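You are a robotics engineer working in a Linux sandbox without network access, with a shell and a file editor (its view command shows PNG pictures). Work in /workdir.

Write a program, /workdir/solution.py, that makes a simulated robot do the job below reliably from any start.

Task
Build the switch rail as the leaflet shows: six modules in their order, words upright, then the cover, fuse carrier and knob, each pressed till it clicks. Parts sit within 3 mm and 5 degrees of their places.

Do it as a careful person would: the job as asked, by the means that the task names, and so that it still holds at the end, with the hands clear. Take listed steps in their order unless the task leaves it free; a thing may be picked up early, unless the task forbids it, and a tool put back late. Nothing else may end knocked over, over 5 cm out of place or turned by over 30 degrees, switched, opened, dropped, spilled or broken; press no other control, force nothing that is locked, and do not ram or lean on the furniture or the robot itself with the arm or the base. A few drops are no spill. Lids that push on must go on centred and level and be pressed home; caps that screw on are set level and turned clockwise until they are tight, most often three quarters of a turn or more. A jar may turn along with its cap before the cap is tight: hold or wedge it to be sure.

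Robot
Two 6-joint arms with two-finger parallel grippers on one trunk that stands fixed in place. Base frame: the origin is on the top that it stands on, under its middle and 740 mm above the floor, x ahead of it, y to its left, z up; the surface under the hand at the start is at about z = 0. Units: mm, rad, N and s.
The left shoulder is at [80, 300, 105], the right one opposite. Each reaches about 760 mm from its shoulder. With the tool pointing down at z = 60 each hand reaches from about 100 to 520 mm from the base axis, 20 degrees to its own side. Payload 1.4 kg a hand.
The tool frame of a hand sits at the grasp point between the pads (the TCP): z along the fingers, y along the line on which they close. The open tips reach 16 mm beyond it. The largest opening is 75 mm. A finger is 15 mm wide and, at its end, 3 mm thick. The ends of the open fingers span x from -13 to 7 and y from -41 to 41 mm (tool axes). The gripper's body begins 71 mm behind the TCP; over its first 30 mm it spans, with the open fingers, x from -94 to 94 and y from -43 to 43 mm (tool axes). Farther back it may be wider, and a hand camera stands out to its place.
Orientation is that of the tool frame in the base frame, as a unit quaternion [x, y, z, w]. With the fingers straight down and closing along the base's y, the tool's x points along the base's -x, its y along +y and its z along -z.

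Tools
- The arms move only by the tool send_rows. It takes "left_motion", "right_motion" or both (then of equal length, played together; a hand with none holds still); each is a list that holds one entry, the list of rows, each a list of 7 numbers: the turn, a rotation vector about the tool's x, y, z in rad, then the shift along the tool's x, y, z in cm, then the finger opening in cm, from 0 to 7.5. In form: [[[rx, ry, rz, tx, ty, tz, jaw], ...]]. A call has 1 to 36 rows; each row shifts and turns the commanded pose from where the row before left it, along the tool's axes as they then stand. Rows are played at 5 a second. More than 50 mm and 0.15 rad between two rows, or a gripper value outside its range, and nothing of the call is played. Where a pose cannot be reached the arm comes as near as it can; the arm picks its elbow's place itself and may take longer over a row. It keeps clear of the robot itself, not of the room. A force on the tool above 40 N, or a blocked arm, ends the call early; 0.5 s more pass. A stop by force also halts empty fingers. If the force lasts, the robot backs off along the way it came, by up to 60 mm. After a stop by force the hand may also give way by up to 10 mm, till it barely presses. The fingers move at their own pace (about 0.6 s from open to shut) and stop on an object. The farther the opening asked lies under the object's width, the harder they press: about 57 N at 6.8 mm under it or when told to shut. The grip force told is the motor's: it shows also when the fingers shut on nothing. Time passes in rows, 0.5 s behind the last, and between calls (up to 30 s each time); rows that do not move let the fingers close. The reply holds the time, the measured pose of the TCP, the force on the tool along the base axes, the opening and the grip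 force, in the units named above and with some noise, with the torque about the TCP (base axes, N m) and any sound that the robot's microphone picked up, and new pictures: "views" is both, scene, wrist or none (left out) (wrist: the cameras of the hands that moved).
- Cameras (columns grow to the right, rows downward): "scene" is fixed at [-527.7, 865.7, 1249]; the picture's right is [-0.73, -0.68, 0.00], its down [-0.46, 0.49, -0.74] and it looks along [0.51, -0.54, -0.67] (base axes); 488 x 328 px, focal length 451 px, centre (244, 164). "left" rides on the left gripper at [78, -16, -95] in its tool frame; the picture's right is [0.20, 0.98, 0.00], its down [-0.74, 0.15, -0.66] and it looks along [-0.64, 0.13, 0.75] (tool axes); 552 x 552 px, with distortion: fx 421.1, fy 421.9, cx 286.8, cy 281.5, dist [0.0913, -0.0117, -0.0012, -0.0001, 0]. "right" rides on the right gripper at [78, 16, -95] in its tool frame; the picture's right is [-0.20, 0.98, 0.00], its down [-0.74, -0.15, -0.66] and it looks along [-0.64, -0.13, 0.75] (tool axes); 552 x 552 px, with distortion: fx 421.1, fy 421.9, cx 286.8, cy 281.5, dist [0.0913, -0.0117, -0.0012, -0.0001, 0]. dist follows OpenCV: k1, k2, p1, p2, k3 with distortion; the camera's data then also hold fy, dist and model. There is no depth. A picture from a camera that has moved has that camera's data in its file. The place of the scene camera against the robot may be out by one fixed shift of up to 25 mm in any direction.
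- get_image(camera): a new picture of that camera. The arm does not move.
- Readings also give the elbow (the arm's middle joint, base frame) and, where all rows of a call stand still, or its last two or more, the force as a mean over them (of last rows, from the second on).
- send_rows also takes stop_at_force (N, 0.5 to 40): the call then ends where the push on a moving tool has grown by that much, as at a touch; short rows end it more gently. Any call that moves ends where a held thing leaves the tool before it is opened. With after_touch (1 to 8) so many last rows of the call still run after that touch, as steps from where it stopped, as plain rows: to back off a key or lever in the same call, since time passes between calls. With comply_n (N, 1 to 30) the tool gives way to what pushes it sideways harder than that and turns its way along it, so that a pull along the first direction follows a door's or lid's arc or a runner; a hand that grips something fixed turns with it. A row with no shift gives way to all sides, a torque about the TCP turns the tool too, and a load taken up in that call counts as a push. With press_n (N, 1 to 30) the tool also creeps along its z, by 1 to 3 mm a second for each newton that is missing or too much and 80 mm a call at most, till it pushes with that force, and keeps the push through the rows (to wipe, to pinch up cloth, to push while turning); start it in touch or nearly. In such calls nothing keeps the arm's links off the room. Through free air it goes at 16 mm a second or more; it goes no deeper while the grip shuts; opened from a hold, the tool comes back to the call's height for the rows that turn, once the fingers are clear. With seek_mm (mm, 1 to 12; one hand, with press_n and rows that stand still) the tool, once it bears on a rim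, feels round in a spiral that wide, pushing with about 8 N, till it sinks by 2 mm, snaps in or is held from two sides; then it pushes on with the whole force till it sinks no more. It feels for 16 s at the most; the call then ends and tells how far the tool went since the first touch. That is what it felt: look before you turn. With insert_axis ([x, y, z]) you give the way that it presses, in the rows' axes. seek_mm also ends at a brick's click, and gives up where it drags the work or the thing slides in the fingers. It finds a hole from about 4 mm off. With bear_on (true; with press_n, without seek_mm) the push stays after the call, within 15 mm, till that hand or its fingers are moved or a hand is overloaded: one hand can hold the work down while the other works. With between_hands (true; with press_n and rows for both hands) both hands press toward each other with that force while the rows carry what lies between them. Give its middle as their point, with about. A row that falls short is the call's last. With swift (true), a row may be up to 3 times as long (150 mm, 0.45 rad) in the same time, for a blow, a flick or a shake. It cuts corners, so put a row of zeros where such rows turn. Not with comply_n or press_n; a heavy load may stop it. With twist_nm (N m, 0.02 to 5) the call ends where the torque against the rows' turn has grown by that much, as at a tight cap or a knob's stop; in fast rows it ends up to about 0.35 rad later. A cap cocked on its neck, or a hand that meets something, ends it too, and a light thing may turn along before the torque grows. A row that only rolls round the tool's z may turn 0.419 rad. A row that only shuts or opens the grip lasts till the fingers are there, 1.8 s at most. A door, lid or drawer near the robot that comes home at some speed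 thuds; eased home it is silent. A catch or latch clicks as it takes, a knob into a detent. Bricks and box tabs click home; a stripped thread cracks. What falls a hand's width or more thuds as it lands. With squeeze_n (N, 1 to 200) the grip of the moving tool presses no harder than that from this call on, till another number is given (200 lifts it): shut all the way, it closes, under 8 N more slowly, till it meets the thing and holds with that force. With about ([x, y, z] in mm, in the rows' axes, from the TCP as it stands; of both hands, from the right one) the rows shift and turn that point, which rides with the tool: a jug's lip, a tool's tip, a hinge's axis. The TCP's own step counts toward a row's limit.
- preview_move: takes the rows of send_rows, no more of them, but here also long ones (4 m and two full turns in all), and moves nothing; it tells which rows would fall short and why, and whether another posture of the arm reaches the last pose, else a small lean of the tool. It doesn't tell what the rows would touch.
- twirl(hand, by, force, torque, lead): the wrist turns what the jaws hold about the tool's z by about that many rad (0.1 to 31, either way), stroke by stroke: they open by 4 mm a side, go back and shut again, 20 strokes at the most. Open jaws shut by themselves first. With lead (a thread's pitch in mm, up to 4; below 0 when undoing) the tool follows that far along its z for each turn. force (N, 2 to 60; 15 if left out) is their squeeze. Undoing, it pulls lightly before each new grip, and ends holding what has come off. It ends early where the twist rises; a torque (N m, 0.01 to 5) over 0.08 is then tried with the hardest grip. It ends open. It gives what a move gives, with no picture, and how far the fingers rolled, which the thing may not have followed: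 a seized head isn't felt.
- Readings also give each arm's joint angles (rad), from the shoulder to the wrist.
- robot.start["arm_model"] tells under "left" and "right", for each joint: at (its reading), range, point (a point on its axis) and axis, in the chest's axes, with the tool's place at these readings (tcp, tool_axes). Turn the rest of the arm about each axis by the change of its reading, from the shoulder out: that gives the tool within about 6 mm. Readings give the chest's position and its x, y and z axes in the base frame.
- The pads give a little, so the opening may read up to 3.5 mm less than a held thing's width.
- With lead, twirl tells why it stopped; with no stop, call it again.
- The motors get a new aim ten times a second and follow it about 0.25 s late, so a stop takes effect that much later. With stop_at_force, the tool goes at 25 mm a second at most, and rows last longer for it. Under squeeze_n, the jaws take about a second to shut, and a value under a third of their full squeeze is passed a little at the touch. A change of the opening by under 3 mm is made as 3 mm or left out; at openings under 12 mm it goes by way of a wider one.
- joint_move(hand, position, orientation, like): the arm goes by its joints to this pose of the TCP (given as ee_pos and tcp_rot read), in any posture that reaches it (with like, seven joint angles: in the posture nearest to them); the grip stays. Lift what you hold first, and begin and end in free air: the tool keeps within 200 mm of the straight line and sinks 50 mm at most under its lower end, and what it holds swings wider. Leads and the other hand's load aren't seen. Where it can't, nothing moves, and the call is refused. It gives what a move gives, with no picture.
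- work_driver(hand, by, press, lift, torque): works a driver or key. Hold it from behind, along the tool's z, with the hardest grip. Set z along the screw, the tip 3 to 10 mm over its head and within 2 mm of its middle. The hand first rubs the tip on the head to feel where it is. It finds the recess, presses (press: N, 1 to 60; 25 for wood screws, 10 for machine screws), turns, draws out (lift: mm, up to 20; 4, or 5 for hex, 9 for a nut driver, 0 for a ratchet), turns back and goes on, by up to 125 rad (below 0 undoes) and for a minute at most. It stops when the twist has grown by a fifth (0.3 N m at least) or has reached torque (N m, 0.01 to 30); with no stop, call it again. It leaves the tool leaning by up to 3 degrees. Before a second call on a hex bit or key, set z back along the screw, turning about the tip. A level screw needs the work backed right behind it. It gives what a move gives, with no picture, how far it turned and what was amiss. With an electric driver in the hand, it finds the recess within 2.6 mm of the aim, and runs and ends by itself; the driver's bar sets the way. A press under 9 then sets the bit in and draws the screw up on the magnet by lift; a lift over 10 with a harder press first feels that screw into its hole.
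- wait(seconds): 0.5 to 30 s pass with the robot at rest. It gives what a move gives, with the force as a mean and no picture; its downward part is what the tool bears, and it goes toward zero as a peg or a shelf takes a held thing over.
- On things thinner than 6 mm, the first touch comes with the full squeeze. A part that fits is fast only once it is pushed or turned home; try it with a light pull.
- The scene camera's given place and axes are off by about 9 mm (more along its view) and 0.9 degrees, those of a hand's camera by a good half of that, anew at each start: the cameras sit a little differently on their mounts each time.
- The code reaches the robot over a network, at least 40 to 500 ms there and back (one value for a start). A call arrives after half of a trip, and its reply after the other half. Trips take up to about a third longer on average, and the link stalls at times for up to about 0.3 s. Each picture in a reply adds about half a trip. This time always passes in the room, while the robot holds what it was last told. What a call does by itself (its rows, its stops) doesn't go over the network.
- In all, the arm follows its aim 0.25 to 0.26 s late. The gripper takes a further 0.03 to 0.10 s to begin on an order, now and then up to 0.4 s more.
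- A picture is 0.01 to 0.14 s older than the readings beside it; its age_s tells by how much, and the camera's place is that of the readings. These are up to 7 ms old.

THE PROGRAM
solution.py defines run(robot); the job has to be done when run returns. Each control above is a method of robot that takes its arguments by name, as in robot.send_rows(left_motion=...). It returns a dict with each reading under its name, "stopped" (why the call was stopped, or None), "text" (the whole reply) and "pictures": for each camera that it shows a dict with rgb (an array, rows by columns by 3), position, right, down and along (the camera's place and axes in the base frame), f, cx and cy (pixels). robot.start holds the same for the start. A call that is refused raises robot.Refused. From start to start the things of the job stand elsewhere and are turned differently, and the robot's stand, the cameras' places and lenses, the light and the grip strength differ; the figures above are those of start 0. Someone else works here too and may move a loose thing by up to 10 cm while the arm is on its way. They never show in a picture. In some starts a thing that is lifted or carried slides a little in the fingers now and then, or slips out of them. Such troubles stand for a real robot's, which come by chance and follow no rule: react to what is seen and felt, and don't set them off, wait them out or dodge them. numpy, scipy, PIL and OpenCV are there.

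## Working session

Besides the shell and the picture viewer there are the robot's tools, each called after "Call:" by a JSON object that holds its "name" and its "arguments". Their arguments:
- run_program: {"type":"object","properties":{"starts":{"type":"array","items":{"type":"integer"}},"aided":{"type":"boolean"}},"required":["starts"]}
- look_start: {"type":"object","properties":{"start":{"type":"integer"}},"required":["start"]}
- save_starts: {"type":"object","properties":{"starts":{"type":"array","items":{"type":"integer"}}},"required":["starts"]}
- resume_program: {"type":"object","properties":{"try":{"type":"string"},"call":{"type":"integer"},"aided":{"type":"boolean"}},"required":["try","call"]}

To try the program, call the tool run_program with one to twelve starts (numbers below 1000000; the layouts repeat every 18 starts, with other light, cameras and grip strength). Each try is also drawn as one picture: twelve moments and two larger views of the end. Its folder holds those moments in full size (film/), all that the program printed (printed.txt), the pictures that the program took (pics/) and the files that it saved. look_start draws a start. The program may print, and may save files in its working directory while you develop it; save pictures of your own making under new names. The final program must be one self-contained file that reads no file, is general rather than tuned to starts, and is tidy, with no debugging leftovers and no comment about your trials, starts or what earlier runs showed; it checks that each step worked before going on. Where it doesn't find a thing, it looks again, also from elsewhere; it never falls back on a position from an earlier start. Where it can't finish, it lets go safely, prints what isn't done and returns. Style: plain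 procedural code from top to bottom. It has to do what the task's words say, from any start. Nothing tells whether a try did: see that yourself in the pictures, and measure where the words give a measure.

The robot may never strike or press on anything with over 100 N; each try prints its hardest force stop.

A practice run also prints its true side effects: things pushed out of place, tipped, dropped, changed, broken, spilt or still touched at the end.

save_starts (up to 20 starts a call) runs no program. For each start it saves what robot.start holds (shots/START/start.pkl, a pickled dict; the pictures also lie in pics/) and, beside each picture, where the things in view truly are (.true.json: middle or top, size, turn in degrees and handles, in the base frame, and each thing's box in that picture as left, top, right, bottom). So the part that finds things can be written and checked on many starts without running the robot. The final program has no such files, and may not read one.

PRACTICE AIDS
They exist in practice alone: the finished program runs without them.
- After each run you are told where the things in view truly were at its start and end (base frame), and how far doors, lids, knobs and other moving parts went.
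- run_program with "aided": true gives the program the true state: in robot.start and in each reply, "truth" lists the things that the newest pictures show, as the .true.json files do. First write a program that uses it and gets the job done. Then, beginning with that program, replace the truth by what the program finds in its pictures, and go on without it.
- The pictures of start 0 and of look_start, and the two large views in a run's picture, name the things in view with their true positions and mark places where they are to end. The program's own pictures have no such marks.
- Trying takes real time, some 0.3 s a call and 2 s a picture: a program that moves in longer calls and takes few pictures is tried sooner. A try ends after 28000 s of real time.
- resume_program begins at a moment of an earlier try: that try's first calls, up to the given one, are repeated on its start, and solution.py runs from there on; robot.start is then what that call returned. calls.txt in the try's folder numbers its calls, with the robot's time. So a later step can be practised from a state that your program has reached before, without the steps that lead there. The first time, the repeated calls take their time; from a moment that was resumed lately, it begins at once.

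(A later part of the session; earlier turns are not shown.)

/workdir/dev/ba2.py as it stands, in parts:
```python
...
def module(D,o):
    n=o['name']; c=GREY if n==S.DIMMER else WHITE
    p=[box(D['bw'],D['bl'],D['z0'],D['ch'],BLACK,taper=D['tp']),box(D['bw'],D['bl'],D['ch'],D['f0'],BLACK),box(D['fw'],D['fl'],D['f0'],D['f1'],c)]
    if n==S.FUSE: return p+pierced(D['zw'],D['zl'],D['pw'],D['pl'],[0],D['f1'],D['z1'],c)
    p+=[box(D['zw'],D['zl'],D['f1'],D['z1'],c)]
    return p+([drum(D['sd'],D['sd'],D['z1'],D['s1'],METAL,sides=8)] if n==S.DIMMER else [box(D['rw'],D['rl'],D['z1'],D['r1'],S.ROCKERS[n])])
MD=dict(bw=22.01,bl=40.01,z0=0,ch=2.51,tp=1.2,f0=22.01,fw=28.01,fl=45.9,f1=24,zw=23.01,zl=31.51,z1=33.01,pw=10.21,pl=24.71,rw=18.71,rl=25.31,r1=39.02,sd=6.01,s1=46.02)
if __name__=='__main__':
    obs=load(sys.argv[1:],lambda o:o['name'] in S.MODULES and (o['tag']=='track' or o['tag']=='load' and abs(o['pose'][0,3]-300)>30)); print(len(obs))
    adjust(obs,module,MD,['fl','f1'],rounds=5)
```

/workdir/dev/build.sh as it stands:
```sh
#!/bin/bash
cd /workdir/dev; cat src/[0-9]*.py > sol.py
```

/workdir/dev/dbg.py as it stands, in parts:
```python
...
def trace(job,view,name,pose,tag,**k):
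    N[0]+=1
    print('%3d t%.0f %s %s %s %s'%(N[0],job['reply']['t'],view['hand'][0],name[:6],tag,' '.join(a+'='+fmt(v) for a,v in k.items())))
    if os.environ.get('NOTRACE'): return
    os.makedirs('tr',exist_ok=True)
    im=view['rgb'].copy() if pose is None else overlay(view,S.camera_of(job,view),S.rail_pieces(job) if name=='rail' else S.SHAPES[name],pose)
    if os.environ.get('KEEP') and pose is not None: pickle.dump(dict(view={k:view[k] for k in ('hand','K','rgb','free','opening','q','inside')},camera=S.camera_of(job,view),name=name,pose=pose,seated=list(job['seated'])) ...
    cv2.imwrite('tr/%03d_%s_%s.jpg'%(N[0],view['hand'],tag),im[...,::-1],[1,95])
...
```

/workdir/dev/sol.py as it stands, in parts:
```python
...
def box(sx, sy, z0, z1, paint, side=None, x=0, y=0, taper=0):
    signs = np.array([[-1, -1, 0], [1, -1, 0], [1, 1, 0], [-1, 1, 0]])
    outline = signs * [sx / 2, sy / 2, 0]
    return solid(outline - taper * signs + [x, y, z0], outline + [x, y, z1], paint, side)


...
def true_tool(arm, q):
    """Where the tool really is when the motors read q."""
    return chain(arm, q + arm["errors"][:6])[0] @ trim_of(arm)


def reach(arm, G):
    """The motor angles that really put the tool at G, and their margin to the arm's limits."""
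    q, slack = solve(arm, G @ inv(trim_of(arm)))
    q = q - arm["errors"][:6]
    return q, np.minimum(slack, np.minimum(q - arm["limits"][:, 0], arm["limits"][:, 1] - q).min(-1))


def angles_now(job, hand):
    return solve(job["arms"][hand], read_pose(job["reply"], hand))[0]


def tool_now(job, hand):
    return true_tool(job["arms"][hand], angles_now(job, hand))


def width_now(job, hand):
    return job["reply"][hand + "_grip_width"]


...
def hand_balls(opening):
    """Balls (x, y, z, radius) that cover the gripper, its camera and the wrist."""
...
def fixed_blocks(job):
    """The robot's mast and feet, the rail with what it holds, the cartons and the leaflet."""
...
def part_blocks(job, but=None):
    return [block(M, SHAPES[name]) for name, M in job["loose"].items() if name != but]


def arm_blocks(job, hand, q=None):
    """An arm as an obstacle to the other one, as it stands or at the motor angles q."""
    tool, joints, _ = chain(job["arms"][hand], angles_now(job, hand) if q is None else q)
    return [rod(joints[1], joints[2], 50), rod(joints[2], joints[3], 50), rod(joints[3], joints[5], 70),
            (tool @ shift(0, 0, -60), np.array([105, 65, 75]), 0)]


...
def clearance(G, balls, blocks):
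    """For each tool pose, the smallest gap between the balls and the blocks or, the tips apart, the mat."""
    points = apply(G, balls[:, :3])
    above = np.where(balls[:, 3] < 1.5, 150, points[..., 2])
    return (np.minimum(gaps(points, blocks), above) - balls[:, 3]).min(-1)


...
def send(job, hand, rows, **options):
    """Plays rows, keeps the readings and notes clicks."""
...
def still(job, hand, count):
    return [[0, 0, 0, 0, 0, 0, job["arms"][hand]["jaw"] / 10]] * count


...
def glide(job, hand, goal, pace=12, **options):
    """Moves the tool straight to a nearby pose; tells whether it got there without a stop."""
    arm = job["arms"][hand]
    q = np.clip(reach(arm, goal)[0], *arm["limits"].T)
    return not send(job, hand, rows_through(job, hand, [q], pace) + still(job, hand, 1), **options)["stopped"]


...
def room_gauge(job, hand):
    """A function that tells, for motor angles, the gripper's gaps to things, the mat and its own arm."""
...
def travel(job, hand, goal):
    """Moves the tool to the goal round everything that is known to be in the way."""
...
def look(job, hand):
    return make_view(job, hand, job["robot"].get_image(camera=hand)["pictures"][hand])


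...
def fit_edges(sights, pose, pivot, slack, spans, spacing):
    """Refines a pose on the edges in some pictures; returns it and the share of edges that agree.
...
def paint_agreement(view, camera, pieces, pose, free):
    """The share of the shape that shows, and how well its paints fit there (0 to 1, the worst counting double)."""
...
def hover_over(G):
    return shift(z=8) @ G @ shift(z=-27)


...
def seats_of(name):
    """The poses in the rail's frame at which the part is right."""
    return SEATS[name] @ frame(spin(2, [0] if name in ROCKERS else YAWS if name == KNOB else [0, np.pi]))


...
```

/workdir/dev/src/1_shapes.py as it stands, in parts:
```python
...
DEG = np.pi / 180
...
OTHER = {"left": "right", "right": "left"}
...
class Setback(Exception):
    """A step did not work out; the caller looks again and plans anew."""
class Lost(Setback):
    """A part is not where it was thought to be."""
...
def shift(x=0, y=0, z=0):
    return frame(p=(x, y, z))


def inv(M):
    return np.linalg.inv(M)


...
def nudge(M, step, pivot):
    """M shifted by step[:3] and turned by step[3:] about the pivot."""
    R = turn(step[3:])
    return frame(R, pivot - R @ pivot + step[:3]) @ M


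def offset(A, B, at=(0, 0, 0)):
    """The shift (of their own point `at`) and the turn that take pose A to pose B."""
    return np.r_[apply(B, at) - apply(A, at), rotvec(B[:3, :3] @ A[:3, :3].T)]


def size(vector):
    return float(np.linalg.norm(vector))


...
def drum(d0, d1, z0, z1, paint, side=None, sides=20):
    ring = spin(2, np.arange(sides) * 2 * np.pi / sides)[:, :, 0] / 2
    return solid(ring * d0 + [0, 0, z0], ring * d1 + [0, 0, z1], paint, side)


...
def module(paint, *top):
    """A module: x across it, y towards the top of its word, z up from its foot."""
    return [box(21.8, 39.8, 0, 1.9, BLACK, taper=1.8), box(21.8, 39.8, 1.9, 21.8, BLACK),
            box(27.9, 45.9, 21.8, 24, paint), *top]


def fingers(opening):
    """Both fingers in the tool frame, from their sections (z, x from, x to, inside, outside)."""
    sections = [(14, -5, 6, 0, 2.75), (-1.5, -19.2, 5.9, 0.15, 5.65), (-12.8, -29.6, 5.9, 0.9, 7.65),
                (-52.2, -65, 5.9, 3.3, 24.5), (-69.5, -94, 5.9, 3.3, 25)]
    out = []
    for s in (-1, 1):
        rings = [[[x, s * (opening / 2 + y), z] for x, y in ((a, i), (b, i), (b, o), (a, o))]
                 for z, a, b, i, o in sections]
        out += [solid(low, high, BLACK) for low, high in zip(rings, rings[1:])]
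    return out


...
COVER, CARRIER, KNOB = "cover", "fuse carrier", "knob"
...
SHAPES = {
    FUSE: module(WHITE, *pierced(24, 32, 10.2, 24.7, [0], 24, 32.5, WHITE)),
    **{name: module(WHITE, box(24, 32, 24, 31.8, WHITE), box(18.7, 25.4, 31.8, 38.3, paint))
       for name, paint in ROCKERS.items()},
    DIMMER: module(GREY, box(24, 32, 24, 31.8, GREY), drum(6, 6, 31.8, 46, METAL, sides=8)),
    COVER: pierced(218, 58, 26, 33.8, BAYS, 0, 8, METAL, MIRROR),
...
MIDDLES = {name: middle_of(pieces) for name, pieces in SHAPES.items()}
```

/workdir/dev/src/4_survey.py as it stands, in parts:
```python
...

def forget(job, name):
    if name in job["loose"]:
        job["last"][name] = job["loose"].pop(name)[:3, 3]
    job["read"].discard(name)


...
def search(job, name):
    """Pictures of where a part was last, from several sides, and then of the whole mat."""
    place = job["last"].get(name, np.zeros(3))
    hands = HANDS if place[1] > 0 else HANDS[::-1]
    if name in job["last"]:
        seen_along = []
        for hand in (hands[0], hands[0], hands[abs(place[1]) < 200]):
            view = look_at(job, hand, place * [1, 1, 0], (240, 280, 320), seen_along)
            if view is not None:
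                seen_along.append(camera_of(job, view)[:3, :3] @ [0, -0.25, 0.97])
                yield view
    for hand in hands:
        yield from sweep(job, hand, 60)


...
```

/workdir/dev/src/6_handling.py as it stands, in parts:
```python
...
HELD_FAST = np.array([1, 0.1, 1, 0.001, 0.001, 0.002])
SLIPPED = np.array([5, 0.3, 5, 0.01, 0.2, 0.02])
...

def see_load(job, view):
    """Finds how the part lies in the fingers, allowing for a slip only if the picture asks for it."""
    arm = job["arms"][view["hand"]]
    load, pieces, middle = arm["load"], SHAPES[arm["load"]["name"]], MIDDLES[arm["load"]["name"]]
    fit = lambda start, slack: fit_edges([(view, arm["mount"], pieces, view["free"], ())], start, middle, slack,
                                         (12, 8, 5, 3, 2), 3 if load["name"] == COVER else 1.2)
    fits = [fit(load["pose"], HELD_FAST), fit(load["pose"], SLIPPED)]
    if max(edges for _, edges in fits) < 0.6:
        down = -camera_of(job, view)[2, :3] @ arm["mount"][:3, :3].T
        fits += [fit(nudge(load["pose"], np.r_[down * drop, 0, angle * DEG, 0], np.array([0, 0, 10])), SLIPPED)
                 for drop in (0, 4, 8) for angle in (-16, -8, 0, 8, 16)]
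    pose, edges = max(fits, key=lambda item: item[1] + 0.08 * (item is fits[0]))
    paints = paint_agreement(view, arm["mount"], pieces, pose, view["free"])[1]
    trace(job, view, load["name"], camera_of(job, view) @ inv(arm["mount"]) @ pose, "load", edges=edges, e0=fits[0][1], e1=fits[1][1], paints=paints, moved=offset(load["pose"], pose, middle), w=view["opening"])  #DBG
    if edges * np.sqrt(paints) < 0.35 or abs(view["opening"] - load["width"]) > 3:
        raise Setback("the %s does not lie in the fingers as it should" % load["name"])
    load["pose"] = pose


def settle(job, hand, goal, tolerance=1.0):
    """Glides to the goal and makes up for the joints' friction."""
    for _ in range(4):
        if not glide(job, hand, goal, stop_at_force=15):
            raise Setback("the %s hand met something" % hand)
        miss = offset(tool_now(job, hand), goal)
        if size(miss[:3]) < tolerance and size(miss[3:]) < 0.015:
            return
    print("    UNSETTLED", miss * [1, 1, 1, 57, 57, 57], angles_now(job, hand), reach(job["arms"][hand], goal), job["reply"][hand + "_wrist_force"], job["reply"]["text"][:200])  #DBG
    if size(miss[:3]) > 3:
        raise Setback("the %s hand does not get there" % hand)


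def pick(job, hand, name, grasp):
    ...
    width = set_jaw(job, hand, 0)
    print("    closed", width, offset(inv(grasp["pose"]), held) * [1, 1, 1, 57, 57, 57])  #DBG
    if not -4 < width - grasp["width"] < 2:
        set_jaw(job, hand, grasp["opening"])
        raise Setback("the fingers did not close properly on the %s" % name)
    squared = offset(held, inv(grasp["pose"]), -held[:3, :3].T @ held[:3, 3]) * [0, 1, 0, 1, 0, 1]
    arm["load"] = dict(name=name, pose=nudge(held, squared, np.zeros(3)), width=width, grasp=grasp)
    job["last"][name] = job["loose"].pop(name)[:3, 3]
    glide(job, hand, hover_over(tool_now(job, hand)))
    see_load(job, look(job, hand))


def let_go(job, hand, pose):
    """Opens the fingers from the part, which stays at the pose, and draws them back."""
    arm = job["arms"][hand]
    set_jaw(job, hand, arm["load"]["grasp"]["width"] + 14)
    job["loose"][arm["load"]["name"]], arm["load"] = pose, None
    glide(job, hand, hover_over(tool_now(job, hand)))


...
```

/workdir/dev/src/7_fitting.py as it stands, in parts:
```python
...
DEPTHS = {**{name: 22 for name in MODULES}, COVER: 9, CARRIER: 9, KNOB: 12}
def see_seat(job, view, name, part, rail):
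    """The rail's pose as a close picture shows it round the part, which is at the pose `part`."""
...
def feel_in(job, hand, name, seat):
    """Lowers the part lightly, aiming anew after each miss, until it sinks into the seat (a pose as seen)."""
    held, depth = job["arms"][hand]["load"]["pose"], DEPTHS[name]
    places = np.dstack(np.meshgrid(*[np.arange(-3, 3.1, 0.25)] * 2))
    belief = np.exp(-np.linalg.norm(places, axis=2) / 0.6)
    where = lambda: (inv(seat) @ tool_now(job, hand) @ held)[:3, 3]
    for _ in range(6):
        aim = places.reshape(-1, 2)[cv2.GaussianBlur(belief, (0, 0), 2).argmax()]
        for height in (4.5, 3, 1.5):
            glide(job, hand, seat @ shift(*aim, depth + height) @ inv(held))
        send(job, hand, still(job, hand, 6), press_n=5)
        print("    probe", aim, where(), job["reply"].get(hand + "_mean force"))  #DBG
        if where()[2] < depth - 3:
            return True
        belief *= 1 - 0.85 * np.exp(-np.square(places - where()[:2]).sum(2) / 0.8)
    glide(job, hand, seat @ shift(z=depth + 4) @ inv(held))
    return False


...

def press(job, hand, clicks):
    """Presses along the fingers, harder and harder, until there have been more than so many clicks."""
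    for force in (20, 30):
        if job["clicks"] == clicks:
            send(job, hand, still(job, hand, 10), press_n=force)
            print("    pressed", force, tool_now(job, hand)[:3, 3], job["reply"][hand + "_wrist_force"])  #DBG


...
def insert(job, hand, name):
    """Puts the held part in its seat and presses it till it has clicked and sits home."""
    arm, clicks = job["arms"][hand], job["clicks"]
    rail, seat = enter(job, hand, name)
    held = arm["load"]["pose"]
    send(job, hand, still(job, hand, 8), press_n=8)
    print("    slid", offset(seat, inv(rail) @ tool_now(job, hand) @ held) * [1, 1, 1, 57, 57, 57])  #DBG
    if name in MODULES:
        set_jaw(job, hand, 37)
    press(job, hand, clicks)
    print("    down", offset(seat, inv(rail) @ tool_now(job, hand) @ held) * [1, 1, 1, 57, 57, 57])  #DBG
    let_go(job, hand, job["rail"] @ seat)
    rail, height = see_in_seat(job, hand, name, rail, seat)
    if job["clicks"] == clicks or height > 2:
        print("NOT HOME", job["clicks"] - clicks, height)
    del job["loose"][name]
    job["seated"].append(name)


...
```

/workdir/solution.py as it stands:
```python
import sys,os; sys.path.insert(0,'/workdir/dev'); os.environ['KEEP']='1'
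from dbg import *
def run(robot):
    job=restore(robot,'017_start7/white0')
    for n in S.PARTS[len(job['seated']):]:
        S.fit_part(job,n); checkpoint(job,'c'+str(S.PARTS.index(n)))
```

View /workdir/dev/v/a.png

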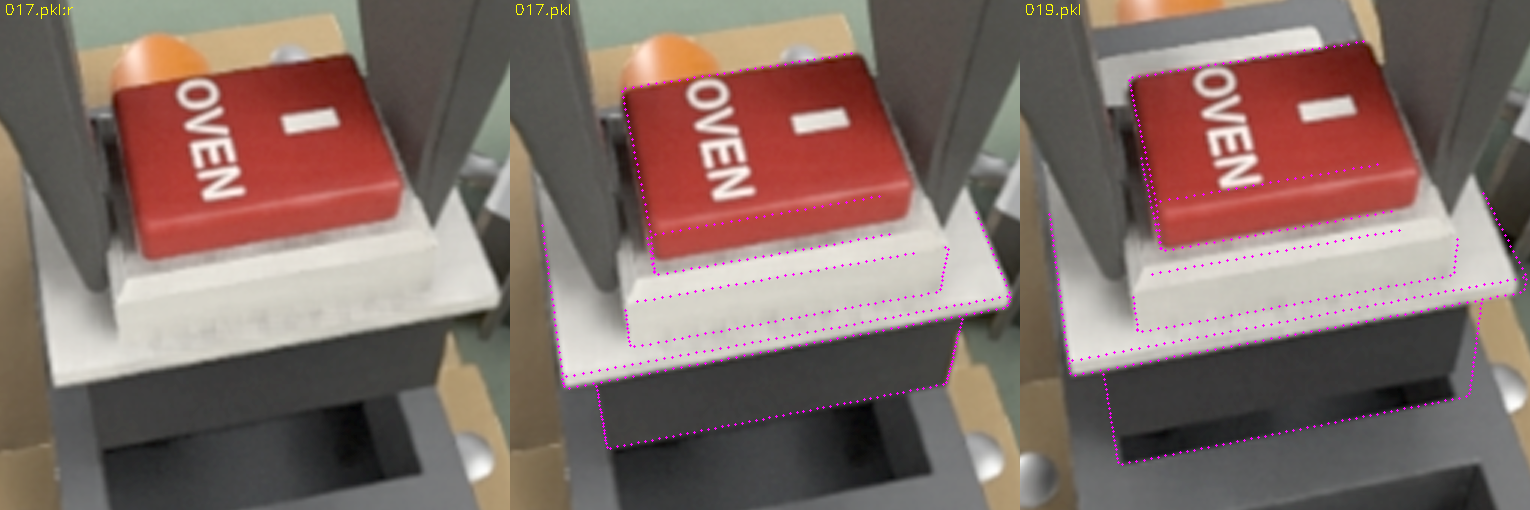

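```bash
cd /workdir/dev
python3 - <<'EOF'
s=open('ba2.py').read()
s=s.replace("""    p+=[box(D['zw'],D['zl'],D['f1'],D['z1'],c)]
""","""    p+=[box(D['zw'],D['zl'],D['f1'],D['z2'],c),box(D['zw']-2*D['t2'],D['zl']-2*D['t2'],D['z2'],D['z1'],c,taper=-D['t2'])]
""")
s=s.replace("MD=dict(bw=22.01,bl=40.01,z0=0,ch=2.51,tp=1.2,f0=22.01,fw=28.01,fl=45.9,f1=24,zw=23.01,zl=31.51,","MD=dict(bw=21.81,bl=39.81,z0=0,ch=1.91,tp=1.8,f0=21.81,fw=27.91,fl=45.9,f1=24,zw=24.01,zl=32.01,z2=31.51,t2=1.41,")
s=s.replace("o['name'] in S.MODULES and (o['tag']=='track' or o['tag']=='load' and abs(o['pose'][0,3]-300)>30)","o['name'] in S.MODULES and (o['tag']=='track' or o['tag']=='load' and abs(o['pose'][0,3]-300)>30)")
open('ba2.py','w').write(s)
EOF
python3 ba2.py 018_start7 019_start7 | tail -2
```

```text
ag 0.865 bw=21.82 bl=39.80 z0=-0.18 ch=1.84 tp=1.77 f0=21.61 fw=27.91 zw=24.13 zl=32.11 z2=31.37 t2=1.66 z1=33.53 pw=10.21 pl=24.71 rw=18.57 rl=25.44 r1=38.24 sd=6.01 s1=46.02
sd bw=0.08 bl=0.07 z0=0.11 ch=0.09 tp=0.04 f0=0.06 fw=0.04 zw=0.05 zl=0.04 z2=0.06 t2=0.03 z1=0.08 pw=1.00 pl=1.00 rw=0.05 rl=0.05 r1=0.07 sd=1.00 s1=1.00
```

```bash
cd /workdir/dev; cat > ed.py <<'EOF'
def sub(f,a,b,n=1):
    f='/workdir/dev/src/'+f
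    s=open(f).read(); assert s.count(a)>=1,(f,a); open(f,'w').write(s.replace(a,b) if n==0 else s.replace(a,b,n))
def between(f,a,b,new):
    f='/workdir/dev/src/'+f
    s=open(f).read(); i=s.index(a); j=len(s) if b is None else s.index(b,i); open(f,'w').write(s[:i]+new+s[j:])
EOF
python3 - <<'EOF'
from ed import *
f='1_shapes.py'
sub(f,"box(24, 32, 24, 31.8, WHITE), box(18.7, 25.4, 31.8, 38.3, paint)","*bezel(WHITE), box(18.6, 25.4, 33.3, 38.3, paint)")
sub(f,"box(24, 32, 24, 31.8, GREY), drum(6, 6, 31.8, 46, METAL, sides=8)","*bezel(GREY), drum(6, 6, 33.3, 46, METAL, sides=8)")
sub(f,'''def fingers(opening):''','''def bezel(paint):
    return [box(24.1, 32.1, 24, 31.4, paint), box(21, 29, 31.4, 33.3, paint, taper=-1.55)]


def fingers(opening):''')
sub(f,"21.8, BLACK),\n            box(27.9, 45.9, 21.8, 24","21.7, BLACK),\n            box(27.9, 45.9, 21.7, 24")
sub('4_survey.py',"hands[abs(place[1]) < 200]","hands[int(abs(place[1]) < 200)]")
f='6_handling.py'
between(f,"def see_load(job, view):","def settle(",'''def fit_load(job, view, start, slack, spans=(12, 8, 5, 3, 2)):
    arm = job["arms"][view["hand"]]
    name = arm["load"]["name"]
    return fit_edges([(view, arm["mount"], SHAPES[name], view["free"], ())], start, MIDDLES[name], slack, spans,
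                     3 if name == COVER else 1.2)


def see_load(job, view):
    """Finds how the part lies in the fingers, allowing for a turn only if the picture asks for it."""
    arm = job["arms"][view["hand"]]
    load = arm["load"]
    fits = [fit_load(job, view, load["pose"], slack) for slack in (HELD_FAST, SLIPPED)]
    if max(edges for _, edges in fits) < 0.65:
        down = -true_tool(arm, view["q"])[2, :3]
        starts = [nudge(load["pose"], np.r_[down * drop, 0, angle * DEG, 0], np.array([0, 0, 10]))
                  for drop in (0, 4, 8) for angle in (-16, -8, 0, 8, 16)]
        fits += [fit_load(job, view, start, SLIPPED) for start in starts]
    pose, edges = max(fits, key=lambda fit: fit[1] + 0.08 * (fit is fits[0]))
    paints = paint_agreement(view, arm["mount"], SHAPES[load["name"]], pose, view["free"])[1]
    trace(job, view, load["name"], true_tool(arm, view["q"]) @ pose, "load", edges=edges, e0=fits[0][1], e1=fits[1][1], paints=paints, moved=offset(load["pose"], pose, MIDDLES[load["name"]]), w=view["opening"])  #DBG
    if edges * np.sqrt(paints) < 0.35 or abs(view["opening"] - load["width"]) > 3:
        raise Setback("the %s does not lie in the fingers as it should" % load["name"])
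    load["pose"], load["edges"] = pose, edges


def load_steady(job, view):
    """Whether the part still lies in the fingers as last seen, whatever is behind it."""
    load = job["arms"][view["hand"]]["load"]
    pose, edges = fit_load(job, view, load["pose"], HELD_FAST / 20, (3, 2))
    trace(job, view, load["name"], true_tool(job["arms"][view["hand"]], view["q"]) @ pose, "steady", edges=edges, moved=offset(load["pose"], pose, MIDDLES[load["name"]]), w=view["opening"])  #DBG
    return edges > 0.55 * load["edges"] and size(offset(load["pose"], pose, MIDDLES[load["name"]])[:3]) < 0.9


''')
sub(f,'''    glide(job, hand, hover_over(tool_now(job, hand)))
    see_load(job, look(job, hand))
''','''    if not glide(job, hand, hover_over(tool_now(job, hand))) or abs(width_now(job, hand) - width) > 3:
        raise Setback("the %s did not come along" % name)
''')
f='7_fitting.py'
between(f,'''        if where()[2] < depth - 3:''',"def press(",'''        if where()[2] < 0.85 * depth - 0.5:
            send(job, hand, still(job, hand, 8), press_n=8)
            print("    slid", where())  #DBG
            if where()[2] < 0.6 * depth:
                return True
        belief *= 1 - 0.85 * np.exp(-np.square(places - where()[:2]).sum(2) / 0.8)
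    glide(job, hand, seat @ shift(z=38) @ inv(held))
    return False


def enter(job, hand, name):
    """Steers the held part into the mouth of its seat; returns the rail's pose as seen, and the seat in it."""
    arm, rail = job["arms"][hand], job["rail"]
    load, seats = arm["load"], seats_of(name)
    poses = shift(z=38) @ rail @ seats @ inv(load["pose"])
    around = fixed_blocks(job) + part_blocks(job) + arm_blocks(job, OTHER[hand])
    room = clearance(poses, hand_balls(load["width"]), around)
    seat = seats[(np.minimum(reach(arm, poses)[1], 0.4) + np.minimum(room, 10) / 20).argmax()]
    above = lambda height, aside=0: rail @ shift(0, aside, height) @ seat @ inv(load["pose"])
    for _ in range(5):
        sides = np.array([above(38, aside) for aside in (-75, 75)])
        q, margin = reach(arm, sides)
        ease = np.minimum(margin, 0.2) * 5 + np.minimum(room_gauge(job, hand)(q).min(1), 12) / 10
        travel(job, hand, sides[(ease - np.abs(q - angles_now(job, hand)).max(1) / 2).argmax()])
        see_load(job, look(job, hand))
        for height in (38, 20 if name == COVER else DEPTHS[name] + 5):
            if not glide(job, hand, above(height), 25):
                raise Setback("the %s hand was stopped on its way to the seat" % hand)
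            view = look(job, hand)
            if not load_steady(job, view):
                glide(job, hand, above(38))
                break
            rail = see_seat(job, view, name, tool_now(job, hand) @ load["pose"], rail)
        else:
            if feel_in(job, hand, name, rail @ seat):
                return rail, seat
    raise Setback("the %s does not go into its seat" % name)


''')
sub(f,'''    send(job, hand, still(job, hand, 8), press_n=8)
    print("    slid", offset(seat, inv(rail) @ tool_now(job, hand) @ held) * [1, 1, 1, 57, 57, 57])  #DBG
''','')
sub(f,"let_go(job, hand, job[\"rail\"] @ seat)","let_go(job, hand, tool_now(job, hand) @ held)")
sub(f,'''        forget(job, name)
        raise Lost("the %s is not in its seat" % name)''','''        raise Setback("the %s is not in its seat" % name)''')
EOF
./build.sh; python3 -c "import dbg"; sed -i "s/os.environ\['KEEP'\]='1'/os.environ['KEEP']='1'; os.environ['MAXSB']='5'/" ../solution.py
```

```text
(no output)
```

Call:
{"name": "resume_program", "arguments": {"try": "017_start7", "call": 74}}

```text
start 7: the program crashed; ended at 1273 s after 468 calls; force stops 0; side effects: none; picture: runs/020_start7/film.png
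truly, at the start (base frame, mm): white fuse module middle [390.0, -131.0, 17.0], turned 137.0 degrees; red oven module middle [145.0, -224.0, 14.0], turned 35.0 degrees; blue fridge module middle [235.0, 140.0, 14.0], turned -35.0 degrees; green washer module middle [140.0, -139.0, 14.0], turned 161.0 degrees; yellow hood module middle [401.0, 331.0, 14.0], turned -131.0 degrees; grey dimmer module middle [365.0, 52.0, 14.0], turned -39.0 degrees; switch rail cover middle [370.0, -268.0, 4.0], turned 173.0 degrees; black fuse carrier middle [350.0, -378.0, 10.0], turned -21.0 degrees; dimmer knob middle [436.0, 67.0, 9.0], turned -21.0 degrees; rail housing carton middle [515.0, 460.0, 30.0], turned -92.0 degrees; rail module carton middle [515.0, -540.0, 30.0], turned -88.0 degrees; switch rail leaflet middle [624.0, -40.0, 133.0], turned -90.0 degrees
truly, at the end (base frame, mm): red oven module middle [300.0, 7.0, 40.0], turned -90.0 degrees; blue fridge module middle [300.0, -25.0, 40.0], turned -90.0 degrees; green washer module middle [300.0, -56.0, 40.0], turned -90.0 degrees; yellow hood module middle [300.0, -87.0, 40.0], turned -90.0 degrees; grey dimmer module middle [300.0, -118.0, 43.0], turned 90.0 degrees; switch rail cover middle [300.0, -40.0, 48.0], turned -90.0 degrees; dimmer knob middle [436.0, 67.0, 9.0], turned -21.0 degrees; rail housing carton middle [515.0, 460.0, 30.0], turned -92.0 degrees; rail module carton middle [515.0, -540.0, 30.0], turned -88.0 degrees
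6 655.2 10.9] label=None
128 t1197 l white  spot sure=0.11 shown=0.76 at=[421.6 615.1 19.8] label=None
129 t1197 l grey d spot sure=0.07 shown=0.96 at=[532.9 618.4 10.9] label=None
130 t1197 l white  spot sure=0.15 shown=0.90 at=[516.8 658.9 10.9] label=None
131 t1197 l white  spot sure=0.11 shown=1.00 at=[498.6 639.0 19.8] label=None
132 t1197 l grey d spot sure=0.00 shown=0.97 at=[476.5 646.3 10.9] label=None
133 t1197 l white  spot sure=0.12 shown=0.94 at=[516.5 656.8 10.9] label=None
134 t1227 l white  spot sure=0.23 shown=1.00 at=[180.7 595.5 0.0] label=None
135 t1227 l white  spot sure=0.01 shown=0.99 at=[130.7 623.1 0.0] label=None
136 t1227 l white  spot sure=0.27 shown=1.00 at=[202.3 595.6 0.0] label=None
137 t1227 l white  spot sure=0.23 shown=0.92 at=[232.6 595.4 0.0] label=None
138 t1227 l white  spot sure=0.33 shown=0.66 at=[263.8 595.3 -0.0] label=None
139 t1227 l white  spot sure=0.13 shown=0.99 at=[154.7 613.3 -0.0] label=None
140 t1227 l white  spot sure=0.12 shown=1.00 at=[158.9 601.3 -0.0] label=None
141 t1227 l white  spot sure=0.17 shown=0.96 at=[98.4 595.4 0.0] label=None
142 t1227 l white  spot sure=0.25 shown=1.00 at=[199.2 595.6 0.0] label=None
143 t1227 l white  spot sure=0.00 shown=0.79 at=[86.2 632.2 19.8] label=None
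144 t1227 l white  spot sure=0.08 shown=0.91 at=[196.7 606.1 -0.0] label=None
SETBACK the fuse carrier is not in sight
checkpoint sb5 t 1272.4
Traceback (most recent call last):
  File "/workdir/dev/sol.py", line 1622, in fit_part
    locate(job, name)
    ~~~~~~^^^^^^^^^^^
  File "/workdir/dev/sol.py", line 1168, in locate
    raise Unseen("the %s is not in sight" % name)
sol.Unseen: the fuse carrier is not in sight

During handling of the above exception, another exception occurred:

Traceback (most recent call last):
  File "solution.py", line 6, in run
    S.fit_part(job,n); checkpoint(job,'c'+str(S.PARTS.index(n)))
    ~~~~~~~~~~^^^^^^^
  File "/workdir/dev/sol.py", line 1633, in fit_part
    on_setback(job, why)  #DBG
    ~~~~~~~~~~^^^^^^^^^^
  File "/workdir/dev/dbg.py", line 58, in on_setback
    if SB[0]>=int(os.environ.get('MAXSB',12)): raise RuntimeError('too many setbacks')
                                               ^^^^^^^^^^^^^^^^^^^^^^^^^^^^^^^^^^^^^^^
RuntimeError: too many setbacks
```

```bash
cd /workdir; grep -v " spot " runs/020_start7/printed.txt | sed -n 17,200p | grep -v "track sure=0.[6-9]" | cut -c1-190 | sed 's/stopped in row.*commanded pose now l/.. /' | head -150
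```

```text
PLAN red oven module right 32 46 tilt 0 [427.12 -88.28] -> seat c0.3
    closed 31.0 [ 0.72  0.26 -3.03 -0.05  0.17  0.11]
 13 t310 r red ov load edges=0.98 e0=0.98 e1=0.98 paints=0.93 moved=[-0.6 0.0 0.7 0.0 -0.0 -0.0] w=31.00
 14 t313 r red ov steady edges=0.67 moved=[0.0 0.0 0.0 0.0 -0.0 -0.0] w=31.00
 15 t313 r rail rail ag=0.98 moved=[-0.4 -1.7 -1.2 0.2 0.3 0.0] part=[-2.7 1.8 40.9 0.6 0.3 -0.3]
 16 t316 r red ov steady edges=0.66 moved=[0.0 0.0 0.0 0.0 0.0 -0.0] w=31.00
 17 t316 r rail rail ag=0.89 moved=[-0.2 -1.8 -0.4 0.4 0.3 -0.1] part=[1.8 -0.4 24.7 0.2 -0.7 0.1]
    probe [0. 0.] [ 0.19 -0.39 12.91] [0.61, 1.45, 2.48]
    slid [-0.01 -0.2   7.02]
    t330 snap  [0.3, 3.2, 18.3]
    pressed 20 [300.2    6.91  56.18] [0.3, 3.2, 18.3]
    down [ 0.4  -0.17 -2.06  0.57  0.33  0.15]
 18 t335 r rail rail ag=0.81 moved=[-0.1 -2.1 -0.8 0.3 0.4 -0.1] part=[-0.3 -0.1 0.4 0.1 0.0 0.0]
 19 t335 r red ov seat edges=0.76 off=[-0.0 0.0 0.2 0.1 0.0 0.0]
checkpoint c1 t 334.7
PLAN blue fridge module left 46 60 tilt 37 [250.85 134.52] -> (array([275., 225.]), np.float64(1.0)) c1.8
    TEXT t: 356.7 left_ee_pos: [217.5, 145.1, 39.8] left_tcp_rot: [0.249, 0.91, -0.114, 0.311] left_wrist_force: [0.2, -0.2, -0.7] left_moment: [0.02, 0.01, 0.03] left_grip_width: 60.0 left_
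    TEXT t: 357.8 left_ee_pos: [217.1, 144.6, 39.0] left_tcp_rot: [0.25, 0.91, -0.113, 0.31] left_wrist_force: [0.0, -0.3, 0.7] left_moment: [0.04, 0.01, 0.01] left_grip_width: 60.0 left_gri
    TEXT t: 358.9 left_ee_pos: [217.1, 144.5, 39.0] left_tcp_rot: [0.25, 0.91, -0.114, 0.31] left_wrist_force: [-0.2, 0.3, -0.2] left_moment: [0.02, 0.02, -0.02] left_grip_width: 60.0 left_g
    TEXT t: 360.1 left_ee_pos: [217.1, 144.5, 39.0] left_tcp_rot: [0.25, 0.91, -0.114, 0.31] left_wrist_force: [0.2, 0.2, 0.7] left_moment: [0.02, 0.01, 0.02] left_grip_width: 60.0 left_grip
    UNSETTLED [ 6.58 -5.09 -9.13 -0.52 -0.49 -0.51] [ 0.83 -0.64  2.7   0.42  1.7   0.25] (array([ 0.82, -0.59,  2.72,  0.33,  1.69,  0.23]), np.float64(0.3302203082139239)) [0.2, 0.2, 0.7] 
left_ee_pos: [217.1, 144.5, 39.0]
left_tcp_rot: [0.25, 0.91, -0.114, 0.31]
left_wrist_force: [0.2, 0.2, 0.7]
left_moment: [0.02, 0.01, 0.02]
left_grip_width: 60.0
left_grip_force: 0.0
left_jo
SETBACK the left hand does not get there
checkpoint sb1 t 360.1
PLAN blue fridge module left 46 60 tilt 0 [248.24 132.16] -> (array([231.43, 219.49]), np.float64(0.0)) c0.0
    closed 45.0 [-0.15 -0.45  0.35  0.25  0.12  0.25]
 24 t381 l blue f load edges=0.94 e0=0.94 e1=0.94 paints=0.72 moved=[0.0 0.1 0.2 -0.0 -0.0 0.0] w=45.00
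    t387 None .. i [-0.8, -0.1, 0.6]
    put [-0.87 -0.41 -1.29 -0.09  0.19  0.02] [-0.8, -0.1, 0.6]
PLAN blue fridge module left 46 60 tilt 37 [230.7  219.33] -> (array([140.,  90.]), np.float64(1.0)) c0.7
    TEXT t: 406.9 left_ee_pos: [189.9, 193.0, 49.1] left_tcp_rot: [0.907, 0.28, 0.31, -0.051] left_wrist_force: [0.2, 0.0, 0.1] left_moment: [-0.03, 0.0, 0.03] left_grip_width: 60.0 left_gri
    TEXT t: 408.2 left_ee_pos: [190.2, 193.6, 48.6] left_tcp_rot: [0.907, 0.28, 0.31, -0.052] left_wrist_force: [-0.6, -0.2, 1.1] left_moment: [0.01, -0.01, -0.02] left_grip_width: 60.0 left
    closed 45.0 [ 0.97 -0.1   0.05  0.06  0.15 -0.34]
 28 t428 l blue f load edges=0.87 e0=0.87 e1=0.85 paints=0.63 moved=[0.6 -0.0 1.1 0.0 -0.0 -0.0] w=45.00
    t434 None .. i [0.7, 0.7, 0.5]
    put [ 1.51 -1.37  2.84 -0.26 -0.48  0.06] [0.7, 0.7, 0.5]
PLAN blue fridge module right 32 46 tilt 0 [139.32  88.49] -> seat c0.1
    closed 31.0 [-0.49  1.29 -2.9  -0.07 -0.21  0.08]
 33 t477 r blue f load edges=0.98 e0=0.98 e1=0.97 paints=0.94 moved=[0.5 0.0 0.5 0.0 -0.0 -0.0] w=31.00
 34 t479 r blue f steady edges=0.65 moved=[0.0 0.0 0.0 0.0 -0.0 -0.0] w=31.00
 35 t479 r rail rail ag=0.93 moved=[-0.8 -2.0 -1.4 0.3 0.4 0.0] part=[-3.5 2.1 41.6 0.5 -0.1 0.2]
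 36 t481 r blue f steady edges=0.84 moved=[0.0 0.0 0.0 0.0 0.0 -0.0] w=31.00
 37 t481 r rail rail ag=0.95 moved=[-0.1 -2.0 -0.8 0.5 0.4 -0.1] part=[2.6 -3.1 25.3 -0.2 -0.6 0.2]
    probe [0. 0.] [ 0.02 -0.65 13.04] [0.77, 1.22, 2.29]
    slid [ 0.07 -0.6   6.65]
    t496 snap  [0.9, 3.4, 20.3]
    pressed 20 [300.86 -24.08  55.74] [0.9, 3.4, 20.3]
    down [ 0.2  -0.05 -2.03  0.46  0.54  0.1 ]
 38 t500 r rail rail ag=0.87 moved=[-0.7 -1.9 -0.9 0.6 0.3 0.1] part=[0.2 0.5 0.1 -0.2 -0.2 -0.2]
 39 t500 r blue f seat edges=0.92 off=[-0.0 -0.0 0.3 0.1 -0.0 0.0]
checkpoint c2 t 500.0
PLAN green washer module right 46 60 tilt 0 [ 123.81 -132.29] -> (array([153.42, -76.58]), np.float64(0.0)) c0.0
    closed 45.0 [ 0.79 -0.55 -0.72  0.2   0.25  0.09]
 42 t524 r green  load edges=0.91 e0=0.91 e1=0.92 paints=0.78 moved=[-0.7 0.0 0.5 -0.0 0.0 0.1] w=45.00
    t530 None ..  [0.3, 0.4, -0.2]
    put [-0.4   0.35 -0.07 -0.1   0.03 -0.18] [0.3, 0.4, -0.2]
PLAN green washer module right 46 60 tilt 37 [152.76 -76.76] -> (array([ 215., -375.]), np.float64(1.0)) c0.3
    closed 45.0 [ 0.85  0.28  0.27 -0.1   0.76 -0.12]
 46 t562 r green  load edges=0.98 e0=0.98 e1=0.96 paints=0.83 moved=[-0.9 0.1 0.1 0.0 0.0 -0.1] w=45.00
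    t568 None ..  [-0.1, -0.2, -0.6]
    put [ 3.21  2.92  1.82  1.18 -0.98 -0.76] [-0.1, -0.2, -0.6]
PLAN green washer module right 32 46 tilt 0 [ 217.72 -372.37] -> seat c0.0
    closed 31.0 [ 0.19  0.02 -2.66 -0.01  0.16  0.58]
 50 t598 r green  load edges=0.98 e0=0.98 e1=0.98 paints=0.92 moved=[-0.4 0.1 0.6 -0.0 -0.0 0.0] w=31.00
 51 t601 r green  steady edges=0.68 moved=[0.0 0.0 0.0 0.0 -0.0 0.0] w=31.00
 52 t601 r rail rail ag=0.93 moved=[-0.8 -1.8 -1.5 0.6 0.4 0.1] part=[-3.1 1.2 40.4 0.7 -0.4 -0.4]
 53 t604 r green  steady edges=0.68 moved=[0.0 0.0 0.0 0.0 -0.0 0.0] w=31.00
 54 t604 r rail rail ag=0.94 moved=[-0.5 -2.1 -1.0 0.6 0.4 -0.0] part=[1.3 -1.3 25.3 -0.4 -0.4 0.0]
    probe [0. 0.] [-0.23  0.26 13.1 ] [0.46, 0.83, 1.46]
    slid [-0.3   0.24  7.  ]
    t618 snap  [0.5, 3.1, 21.6]
    pressed 20 [301.16 -55.67  56.12] [0.5, 3.1, 21.6]
    down [ 0.25  0.59 -1.77  0.85  0.44  0.02]
 55 t622 r rail rail ag=0.92 moved=[-0.7 -2.1 -0.8 0.5 0.2 0.0] part=[-0.0 0.2 -0.2 -0.2 0.1 -0.0]
 56 t622 r green  seat edges=0.94 off=[-0.0 0.0 0.1 0.1 0.0 0.0]
checkpoint c3 t 622.3
PLAN yellow hood module left 46 60 tilt 30 [383.87 325.16] -> (array([219.91, 228.33]), np.float64(0.0)) c0.2
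    closed 45.0 [ 0.75 -0.21 -0.51 -0.02  0.01  0.  ]
 59 t655 l yellow load edges=0.82 e0=0.82 e1=0.84 paints=0.86 moved=[-0.4 -0.0 0.5 -0.0 0.0 0.0] w=45.00
    t661 None .. i [-0.3, -0.8, -0.3]
    put [-1.41  0.16 -1.33 -0.23  0.3   0.04] [-0.3, -0.8, -0.3]
PLAN yellow hood module left 46 60 tilt 37 [218.58 228.94] -> (array([140.,  90.]), np.float64(1.0)) c0.6
    closed 45.2 [ 0.01  0.12  0.72  0.34 -0.04  0.36]
 63 t686 l yellow load edges=0.93 e0=0.93 e1=0.92 paints=0.68 moved=[1.0 0.0 0.2 0.0 -0.0 0.0] w=45.20
    t692 None .. i [-0.3, -0.2, -0.4]
    put [ 2.17 -0.19  3.09 -0.14 -0.44 -0.28] [-0.3, -0.2, -0.4]
PLAN yellow hood module right 32 46 tilt 0 [140.22  89.45] -> seat c0.2
    closed 31.0 [-0.01  0.25 -2.85 -0.01 -0.12  0.33]
 68 t733 r yellow load edges=0.96 e0=0.96 e1=0.95 paints=0.93 moved=[0.2 0.0 0.9 0.0 -0.0 -0.0] w=31.00
 69 t736 r yellow steady edges=0.64 moved=[0.0 0.0 0.0 0.0 -0.0 -0.0] w=31.00
 70 t736 r rail rail ag=0.95 moved=[-1.5 -1.6 -1.4 0.5 0.4 0.2] part=[-4.4 2.2 38.9 0.8 0.0 -0.1]
 71 t738 r yellow steady edges=0.68 moved=[0.0 0.0 0.0 0.0 -0.0 -0.0] w=31.00
 72 t738 r rail rail ag=0.92 moved=[-0.8 -2.4 -1.4 0.5 0.3 0.0] part=[-0.6 -3.1 27.1 -0.4 -0.5 0.4]
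    probe [0. 0.] [-0.63  0.3  13.47] [0.35, 0.45, 1.58]
    slid [-0.51  0.17  7.36]
    t752 snap  [0.1, 3.9, 20.2]
    pressed 20 [300.43 -86.41  56.15] [0.1, 3.9, 20.2]
    down [ 0.51 -0.06 -1.52  0.77  0.16 -0.11]
 73 t757 r rail rail ag=0.92 moved=[-0.6 -2.4 -0.9 0.5 0.2 0.0] part=[0.0 -0.2 -0.5 -0.1 -0.0 0.0]
 74 t757 r yellow seat edges=0.92 off=[-0.0 0.0 0.4 0.1 0.0 0.0]
checkpoint c4 t 756.7
PLAN grey dimmer module left 46 53 tilt 0 [382.41  40.66] -> (array([340.9 , 202.98]), np.float64(0.0)) c4.4
    closed 45.0 [-0.59 -0.4   0.09  0.22 -0.24  0.12]
 78 t789 l grey d load edges=0.82 e0=0.82 e1=0.80 paints=0.86 moved=[-0.5 0.1 -0.6 0.0 0.0 0.0] w=45.00
    t795 None .. i [0.4, 0.7, 1.7]
    put [-0.37 -0.78 -3.3  -0.12 -0.16 -0.09] [0.4, 0.7, 1.7]
PLAN grey dimmer module left 46 60 tilt 37 [340.81 201.35] -> (array([155., -30.]), np.float64(1.0)) c0.5
    closed 45.0 [-0.75  0.54 -0.16  0.   -0.12  0.38]
 83 t832 l grey d load edges=0.59 e0=0.59 e1=0.60 paints=0.63 moved=[0.4 -0.0 0.6 0.0 -0.0 -0.1] w=45.00
    t838 None .. i [0.3, -1.3, -0.1]
    put [ 0.91 -4.76  2.32 -1.38 -0.17 -0.23] [0.3, -1.3, -0.1]
PLAN grey dimmer module right 32 46 tilt 0 [157.68 -34.84] -> seat c0.0
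    closed 31.0 [ 0.24 -1.7  -2.41  0.21  0.05  0.1 ]
 88 t874 r grey d load edges=0.89 e0=0.89 e1=0.89 paints=0.84 moved=[-0.7 -0.0 0.3 0.0 -0.0 -0.0] w=31.00
 89 t876 r grey d steady edges=0.55 moved=[0.0 -0.0 0.0 0.0 -0.0 -0.0] w=31.00
 90 t876 r rail rail ag=0.96 moved=[-1.3 -1.9 -1.9 0.5 0.3 0.2] part=[-2.5 1.3 39.3 -0.0 -1.1 179.6]
 91 t879 r grey d steady edges=0.58 moved=[0.0 0.0 0.0 0.0 0.0 -0.0] w=31.00
 92 t879 r rail rail ag=0.94 moved=[-0.7 -2.3 -1.7 0.4 0.4 -0.0] part=[0.4 -1.4 28.0 0.1 0.1 -179.7]
    probe [0. 0.] [ 0.67  0.1  13.52] [0.19, -0.01, 1.75]
    slid [0.87 0.32 7.31]
    t893 snap  [1.5, 4.5, 20.6]
    pressed 20 [ 300.61 -117.86   55.98] [1.5, 4.5, 20.6]
    down [ 0.32 -0.46 -1.17  0.45  0.04 -0.21]
 93 t897 r rail rail ag=0.95 moved=[-1.0 -2.5 -1.2 0.3 0.2 0.0] part=[-0.2 0.2 -0.5 0.1 0.3 180.0]
 94 t897 r grey d seat edges=0.47 off=[-0.0 0.0 -0.1 -0.0 0.0 0.0]
checkpoint c5 t 897.3
PLAN cover right 58 72 tilt 0 [ 372. -266.] -> seat c0.0
    closed 57.0 [ 0.38 -0.18 -0.46 -0.26 -0.19  0.04]
 98 t924 r cover load edges=0.84 e0=0.84 e1=0.85 paints=0.95 moved=[-0.0 -0.0 0.2 0.0 -0.0 -0.1] w=57.00
 99 t927 r cover steady edges=0.85 moved=[0.0 0.0 0.0 -0.0 0.0 -0.0] w=57.00
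100 t927 r rail rail ag=0.92 moved=[-1.7 -1.7 -0.9 0.4 -0.2 0.2] part=[-1.7 3.2 38.4 -0.2 -0.2 -0.5]
101 t929 r cover steady edges=0.84 moved=[0.0 0.0 0.0 0.0 0.0 -0.0] w=57.00
102 t929 r rail rail ag=0.75 moved=[-2.0 -2.1 1.7 -0.9 -1.0 0.4] part=[0.0 -0.7 16.0 -1.2 0.9 -0.0]
```

```bash
cd /workdir; grep -v " spot " runs/020_start7/printed.txt | sed -n '/^102 /,$p' | cut -c1-190 | head -24; grep -n "black\|fuse c" runs/020_start7/printed.txt | head; grep -n " 9[3-9][0-9]\.\| 10[0-4][0-9]\." runs/020_start7/calls.txt | head -40 | cut -d: -f2 | tr '\n' ';'; cd dev; T=../runs/020_start7/tr; python3 zoom.py 2 2 190 $T/098.pkl:r $T/102.pkl  $T/103.pkl:r $T/104.pkl
```

```text
102 t929 r rail rail ag=0.75 moved=[-2.0 -2.1 1.7 -0.9 -1.0 0.4] part=[0.0 -0.7 16.0 -1.2 0.9 -0.0]
    probe [0. 0.] [-0.86  0.26 -0.63] [0.52, 0.14, 1.51]
    slid [-0.89  0.12 -2.53]
    t941 snap  [2.2, 3.4, 19.3]
    pressed 20 [299.75 -37.82  57.89] [2.2, 3.4, 19.3]
    down [-0.97  0.67 -5.53  0.49  0.18 -0.21]
103 t946 r rail rail ag=0.95 moved=[-1.3 -0.9 -1.0 0.1 0.5 0.2] part=[1.4 -0.5 2.6 1.6 -1.1 0.2]
104 t946 r cover seat edges=0.88 off=[0.0 0.0 -0.1 0.0 0.1 0.1]
checkpoint c6 t 945.6
PLAN fuse carrier right 27 41 tilt 0 [ 353.98 -379.11] -> (array([140., -90.]), np.float64(1.0)) c0.0
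105 t954 r fuse c track sure=0.76 shown=1.00 moved=[-1.5 0.2 -4.2 -0.6 -0.6 0.2]
106 t956 r fuse c track sure=0.73 shown=1.00 moved=[0.9 0.6 -4.7 -0.4 -0.6 0.5]
107 t960 r fuse c track sure=0.51 shown=1.00 moved=[-0.0 0.0 -3.2 0.3 1.4 -0.1]
    closed 26.0 [ 0.59 -0.02 -0.73 -0.05  0.18  0.18]
108 t972 r fuse c load edges=0.76 e0=0.45 e1=0.76 paints=0.98 moved=[-5.5 -0.3 8.6 0.0 2.1 -0.1] w=26.00
    put [-0.25  0.35 -7.71  0.06  0.04 -0.02] [0.0, 0.5, 0.7]
109 t981 r fuse c track sure=0.84 shown=1.00 moved=[-4.1 -4.0 -4.7 0.4 -1.8 2.7]
PLAN fuse carrier left 27 41 tilt 0 [135.67 -93.67] -> seat c0.0
110 t998 l fuse c track sure=0.89 shown=1.00 moved=[0.9 -1.4 -3.1 0.3 -1.3 -0.0]
111 t1000 l fuse c track sure=0.88 shown=1.00 moved=[-1.1 -0.3 -2.6 0.8 -1.3 0.1]
112 t1005 l fuse c track sure=0.76 shown=1.00 moved=[-1.4 0.4 -0.9 0.4 -0.3 0.2]
    closed 26.0 [-0.03  0.77  0.29 -0.05  0.18  0.04]
113 t1019 l fuse c load edges=0.80 e0=0.53 e1=0.80 paints=0.93 moved=[-7.7 -0.1 9.1 0.0 5.4 -0.2] w=26.00
114 t1021 l fuse c steady edges=0.61 moved=[-0.0 0.0 0.0 0.0 -0.0 -0.0] w=26.00
209:PLAN fuse carrier right 27 41 tilt 0 [ 353.98 -379.11] -> (array([140., -90.]), np.float64(1.0)) c0.0
210:105 t954 r fuse c track sure=0.76 shown=1.00 moved=[-1.5 0.2 -4.2 -0.6 -0.6 0.2]
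211:106 t956 r fuse c track sure=0.73 shown=1.00 moved=[0.9 0.6 -4.7 -0.4 -0.6 0.5]
212:107 t960 r fuse c track sure=0.51 shown=1.00 moved=[-0.0 0.0 -3.2 0.3 1.4 -0.1]
214:108 t972 r fuse c load edges=0.76 e0=0.45 e1=0.76 paints=0.98 moved=[-5.5 -0.3 8.6 0.0 2.1 -0.1] w=26.00
216:109 t981 r fuse c track sure=0.84 shown=1.00 moved=[-4.1 -4.0 -4.7 0.4 -1.8 2.7]
217:PLAN fuse carrier left 27 41 tilt 0 [135.67 -93.67] -> seat c0.0
218:110 t998 l fuse c track sure=0.89 shown=1.00 moved=[0.9 -1.4 -3.1 0.3 -1.3 -0.0]
219:111 t1000 l fuse c track sure=0.88 shown=1.00 moved=[-1.1 -0.3 -2.6 0.8 -1.3 0.1]
220:112 t1005 l fuse c track sure=0.76 shown=1.00 moved=[-1.4 0.4 -0.9 0.4 -0.3 0.2]
412 931.0 s send_rows;413 932.3 s send_rows;414 933.6 s send_rows;415 935.8 s send_rows;416 938.4 s send_rows;417 941.2 s send_rows;418 943.8 s send_rows;419 945.6 s send_rows;420 946.0 s get_image;421 953.7 s send_rows;422 954.1 s get_image;423 955.8 s send_rows;424 956.3 s get_image;425 959.2 s send_rows;426 960.5 s send_rows;427 960.9 s get_image;428 962.6 s send_rows;429 964.3 s send_rows;430 966.0 s send_rows;431 972.0 s send_rows;432 972.4 s get_image;433 974.8 s send_rows;434 976.1 s send_rows;435 978.0 s send_rows;436 979.7 s send_rows;437 981.4 s send_rows;438 981.8 s get_image;439 989.8 s send_rows;440 997.9 s send_rows;441 998.3 s get_image;442 1000.0 s send_rows;443 1000.4 s get_image;444 1003.3 s send_rows;445 1004.6 s send_rows;446 1005.0 s get_image;447 1006.8 s send_rows;448 1008.1 s send_rows;449 1009.4 s send_rows;450 1011.1 s send_rows;451 1012.8 s send_rows;
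```

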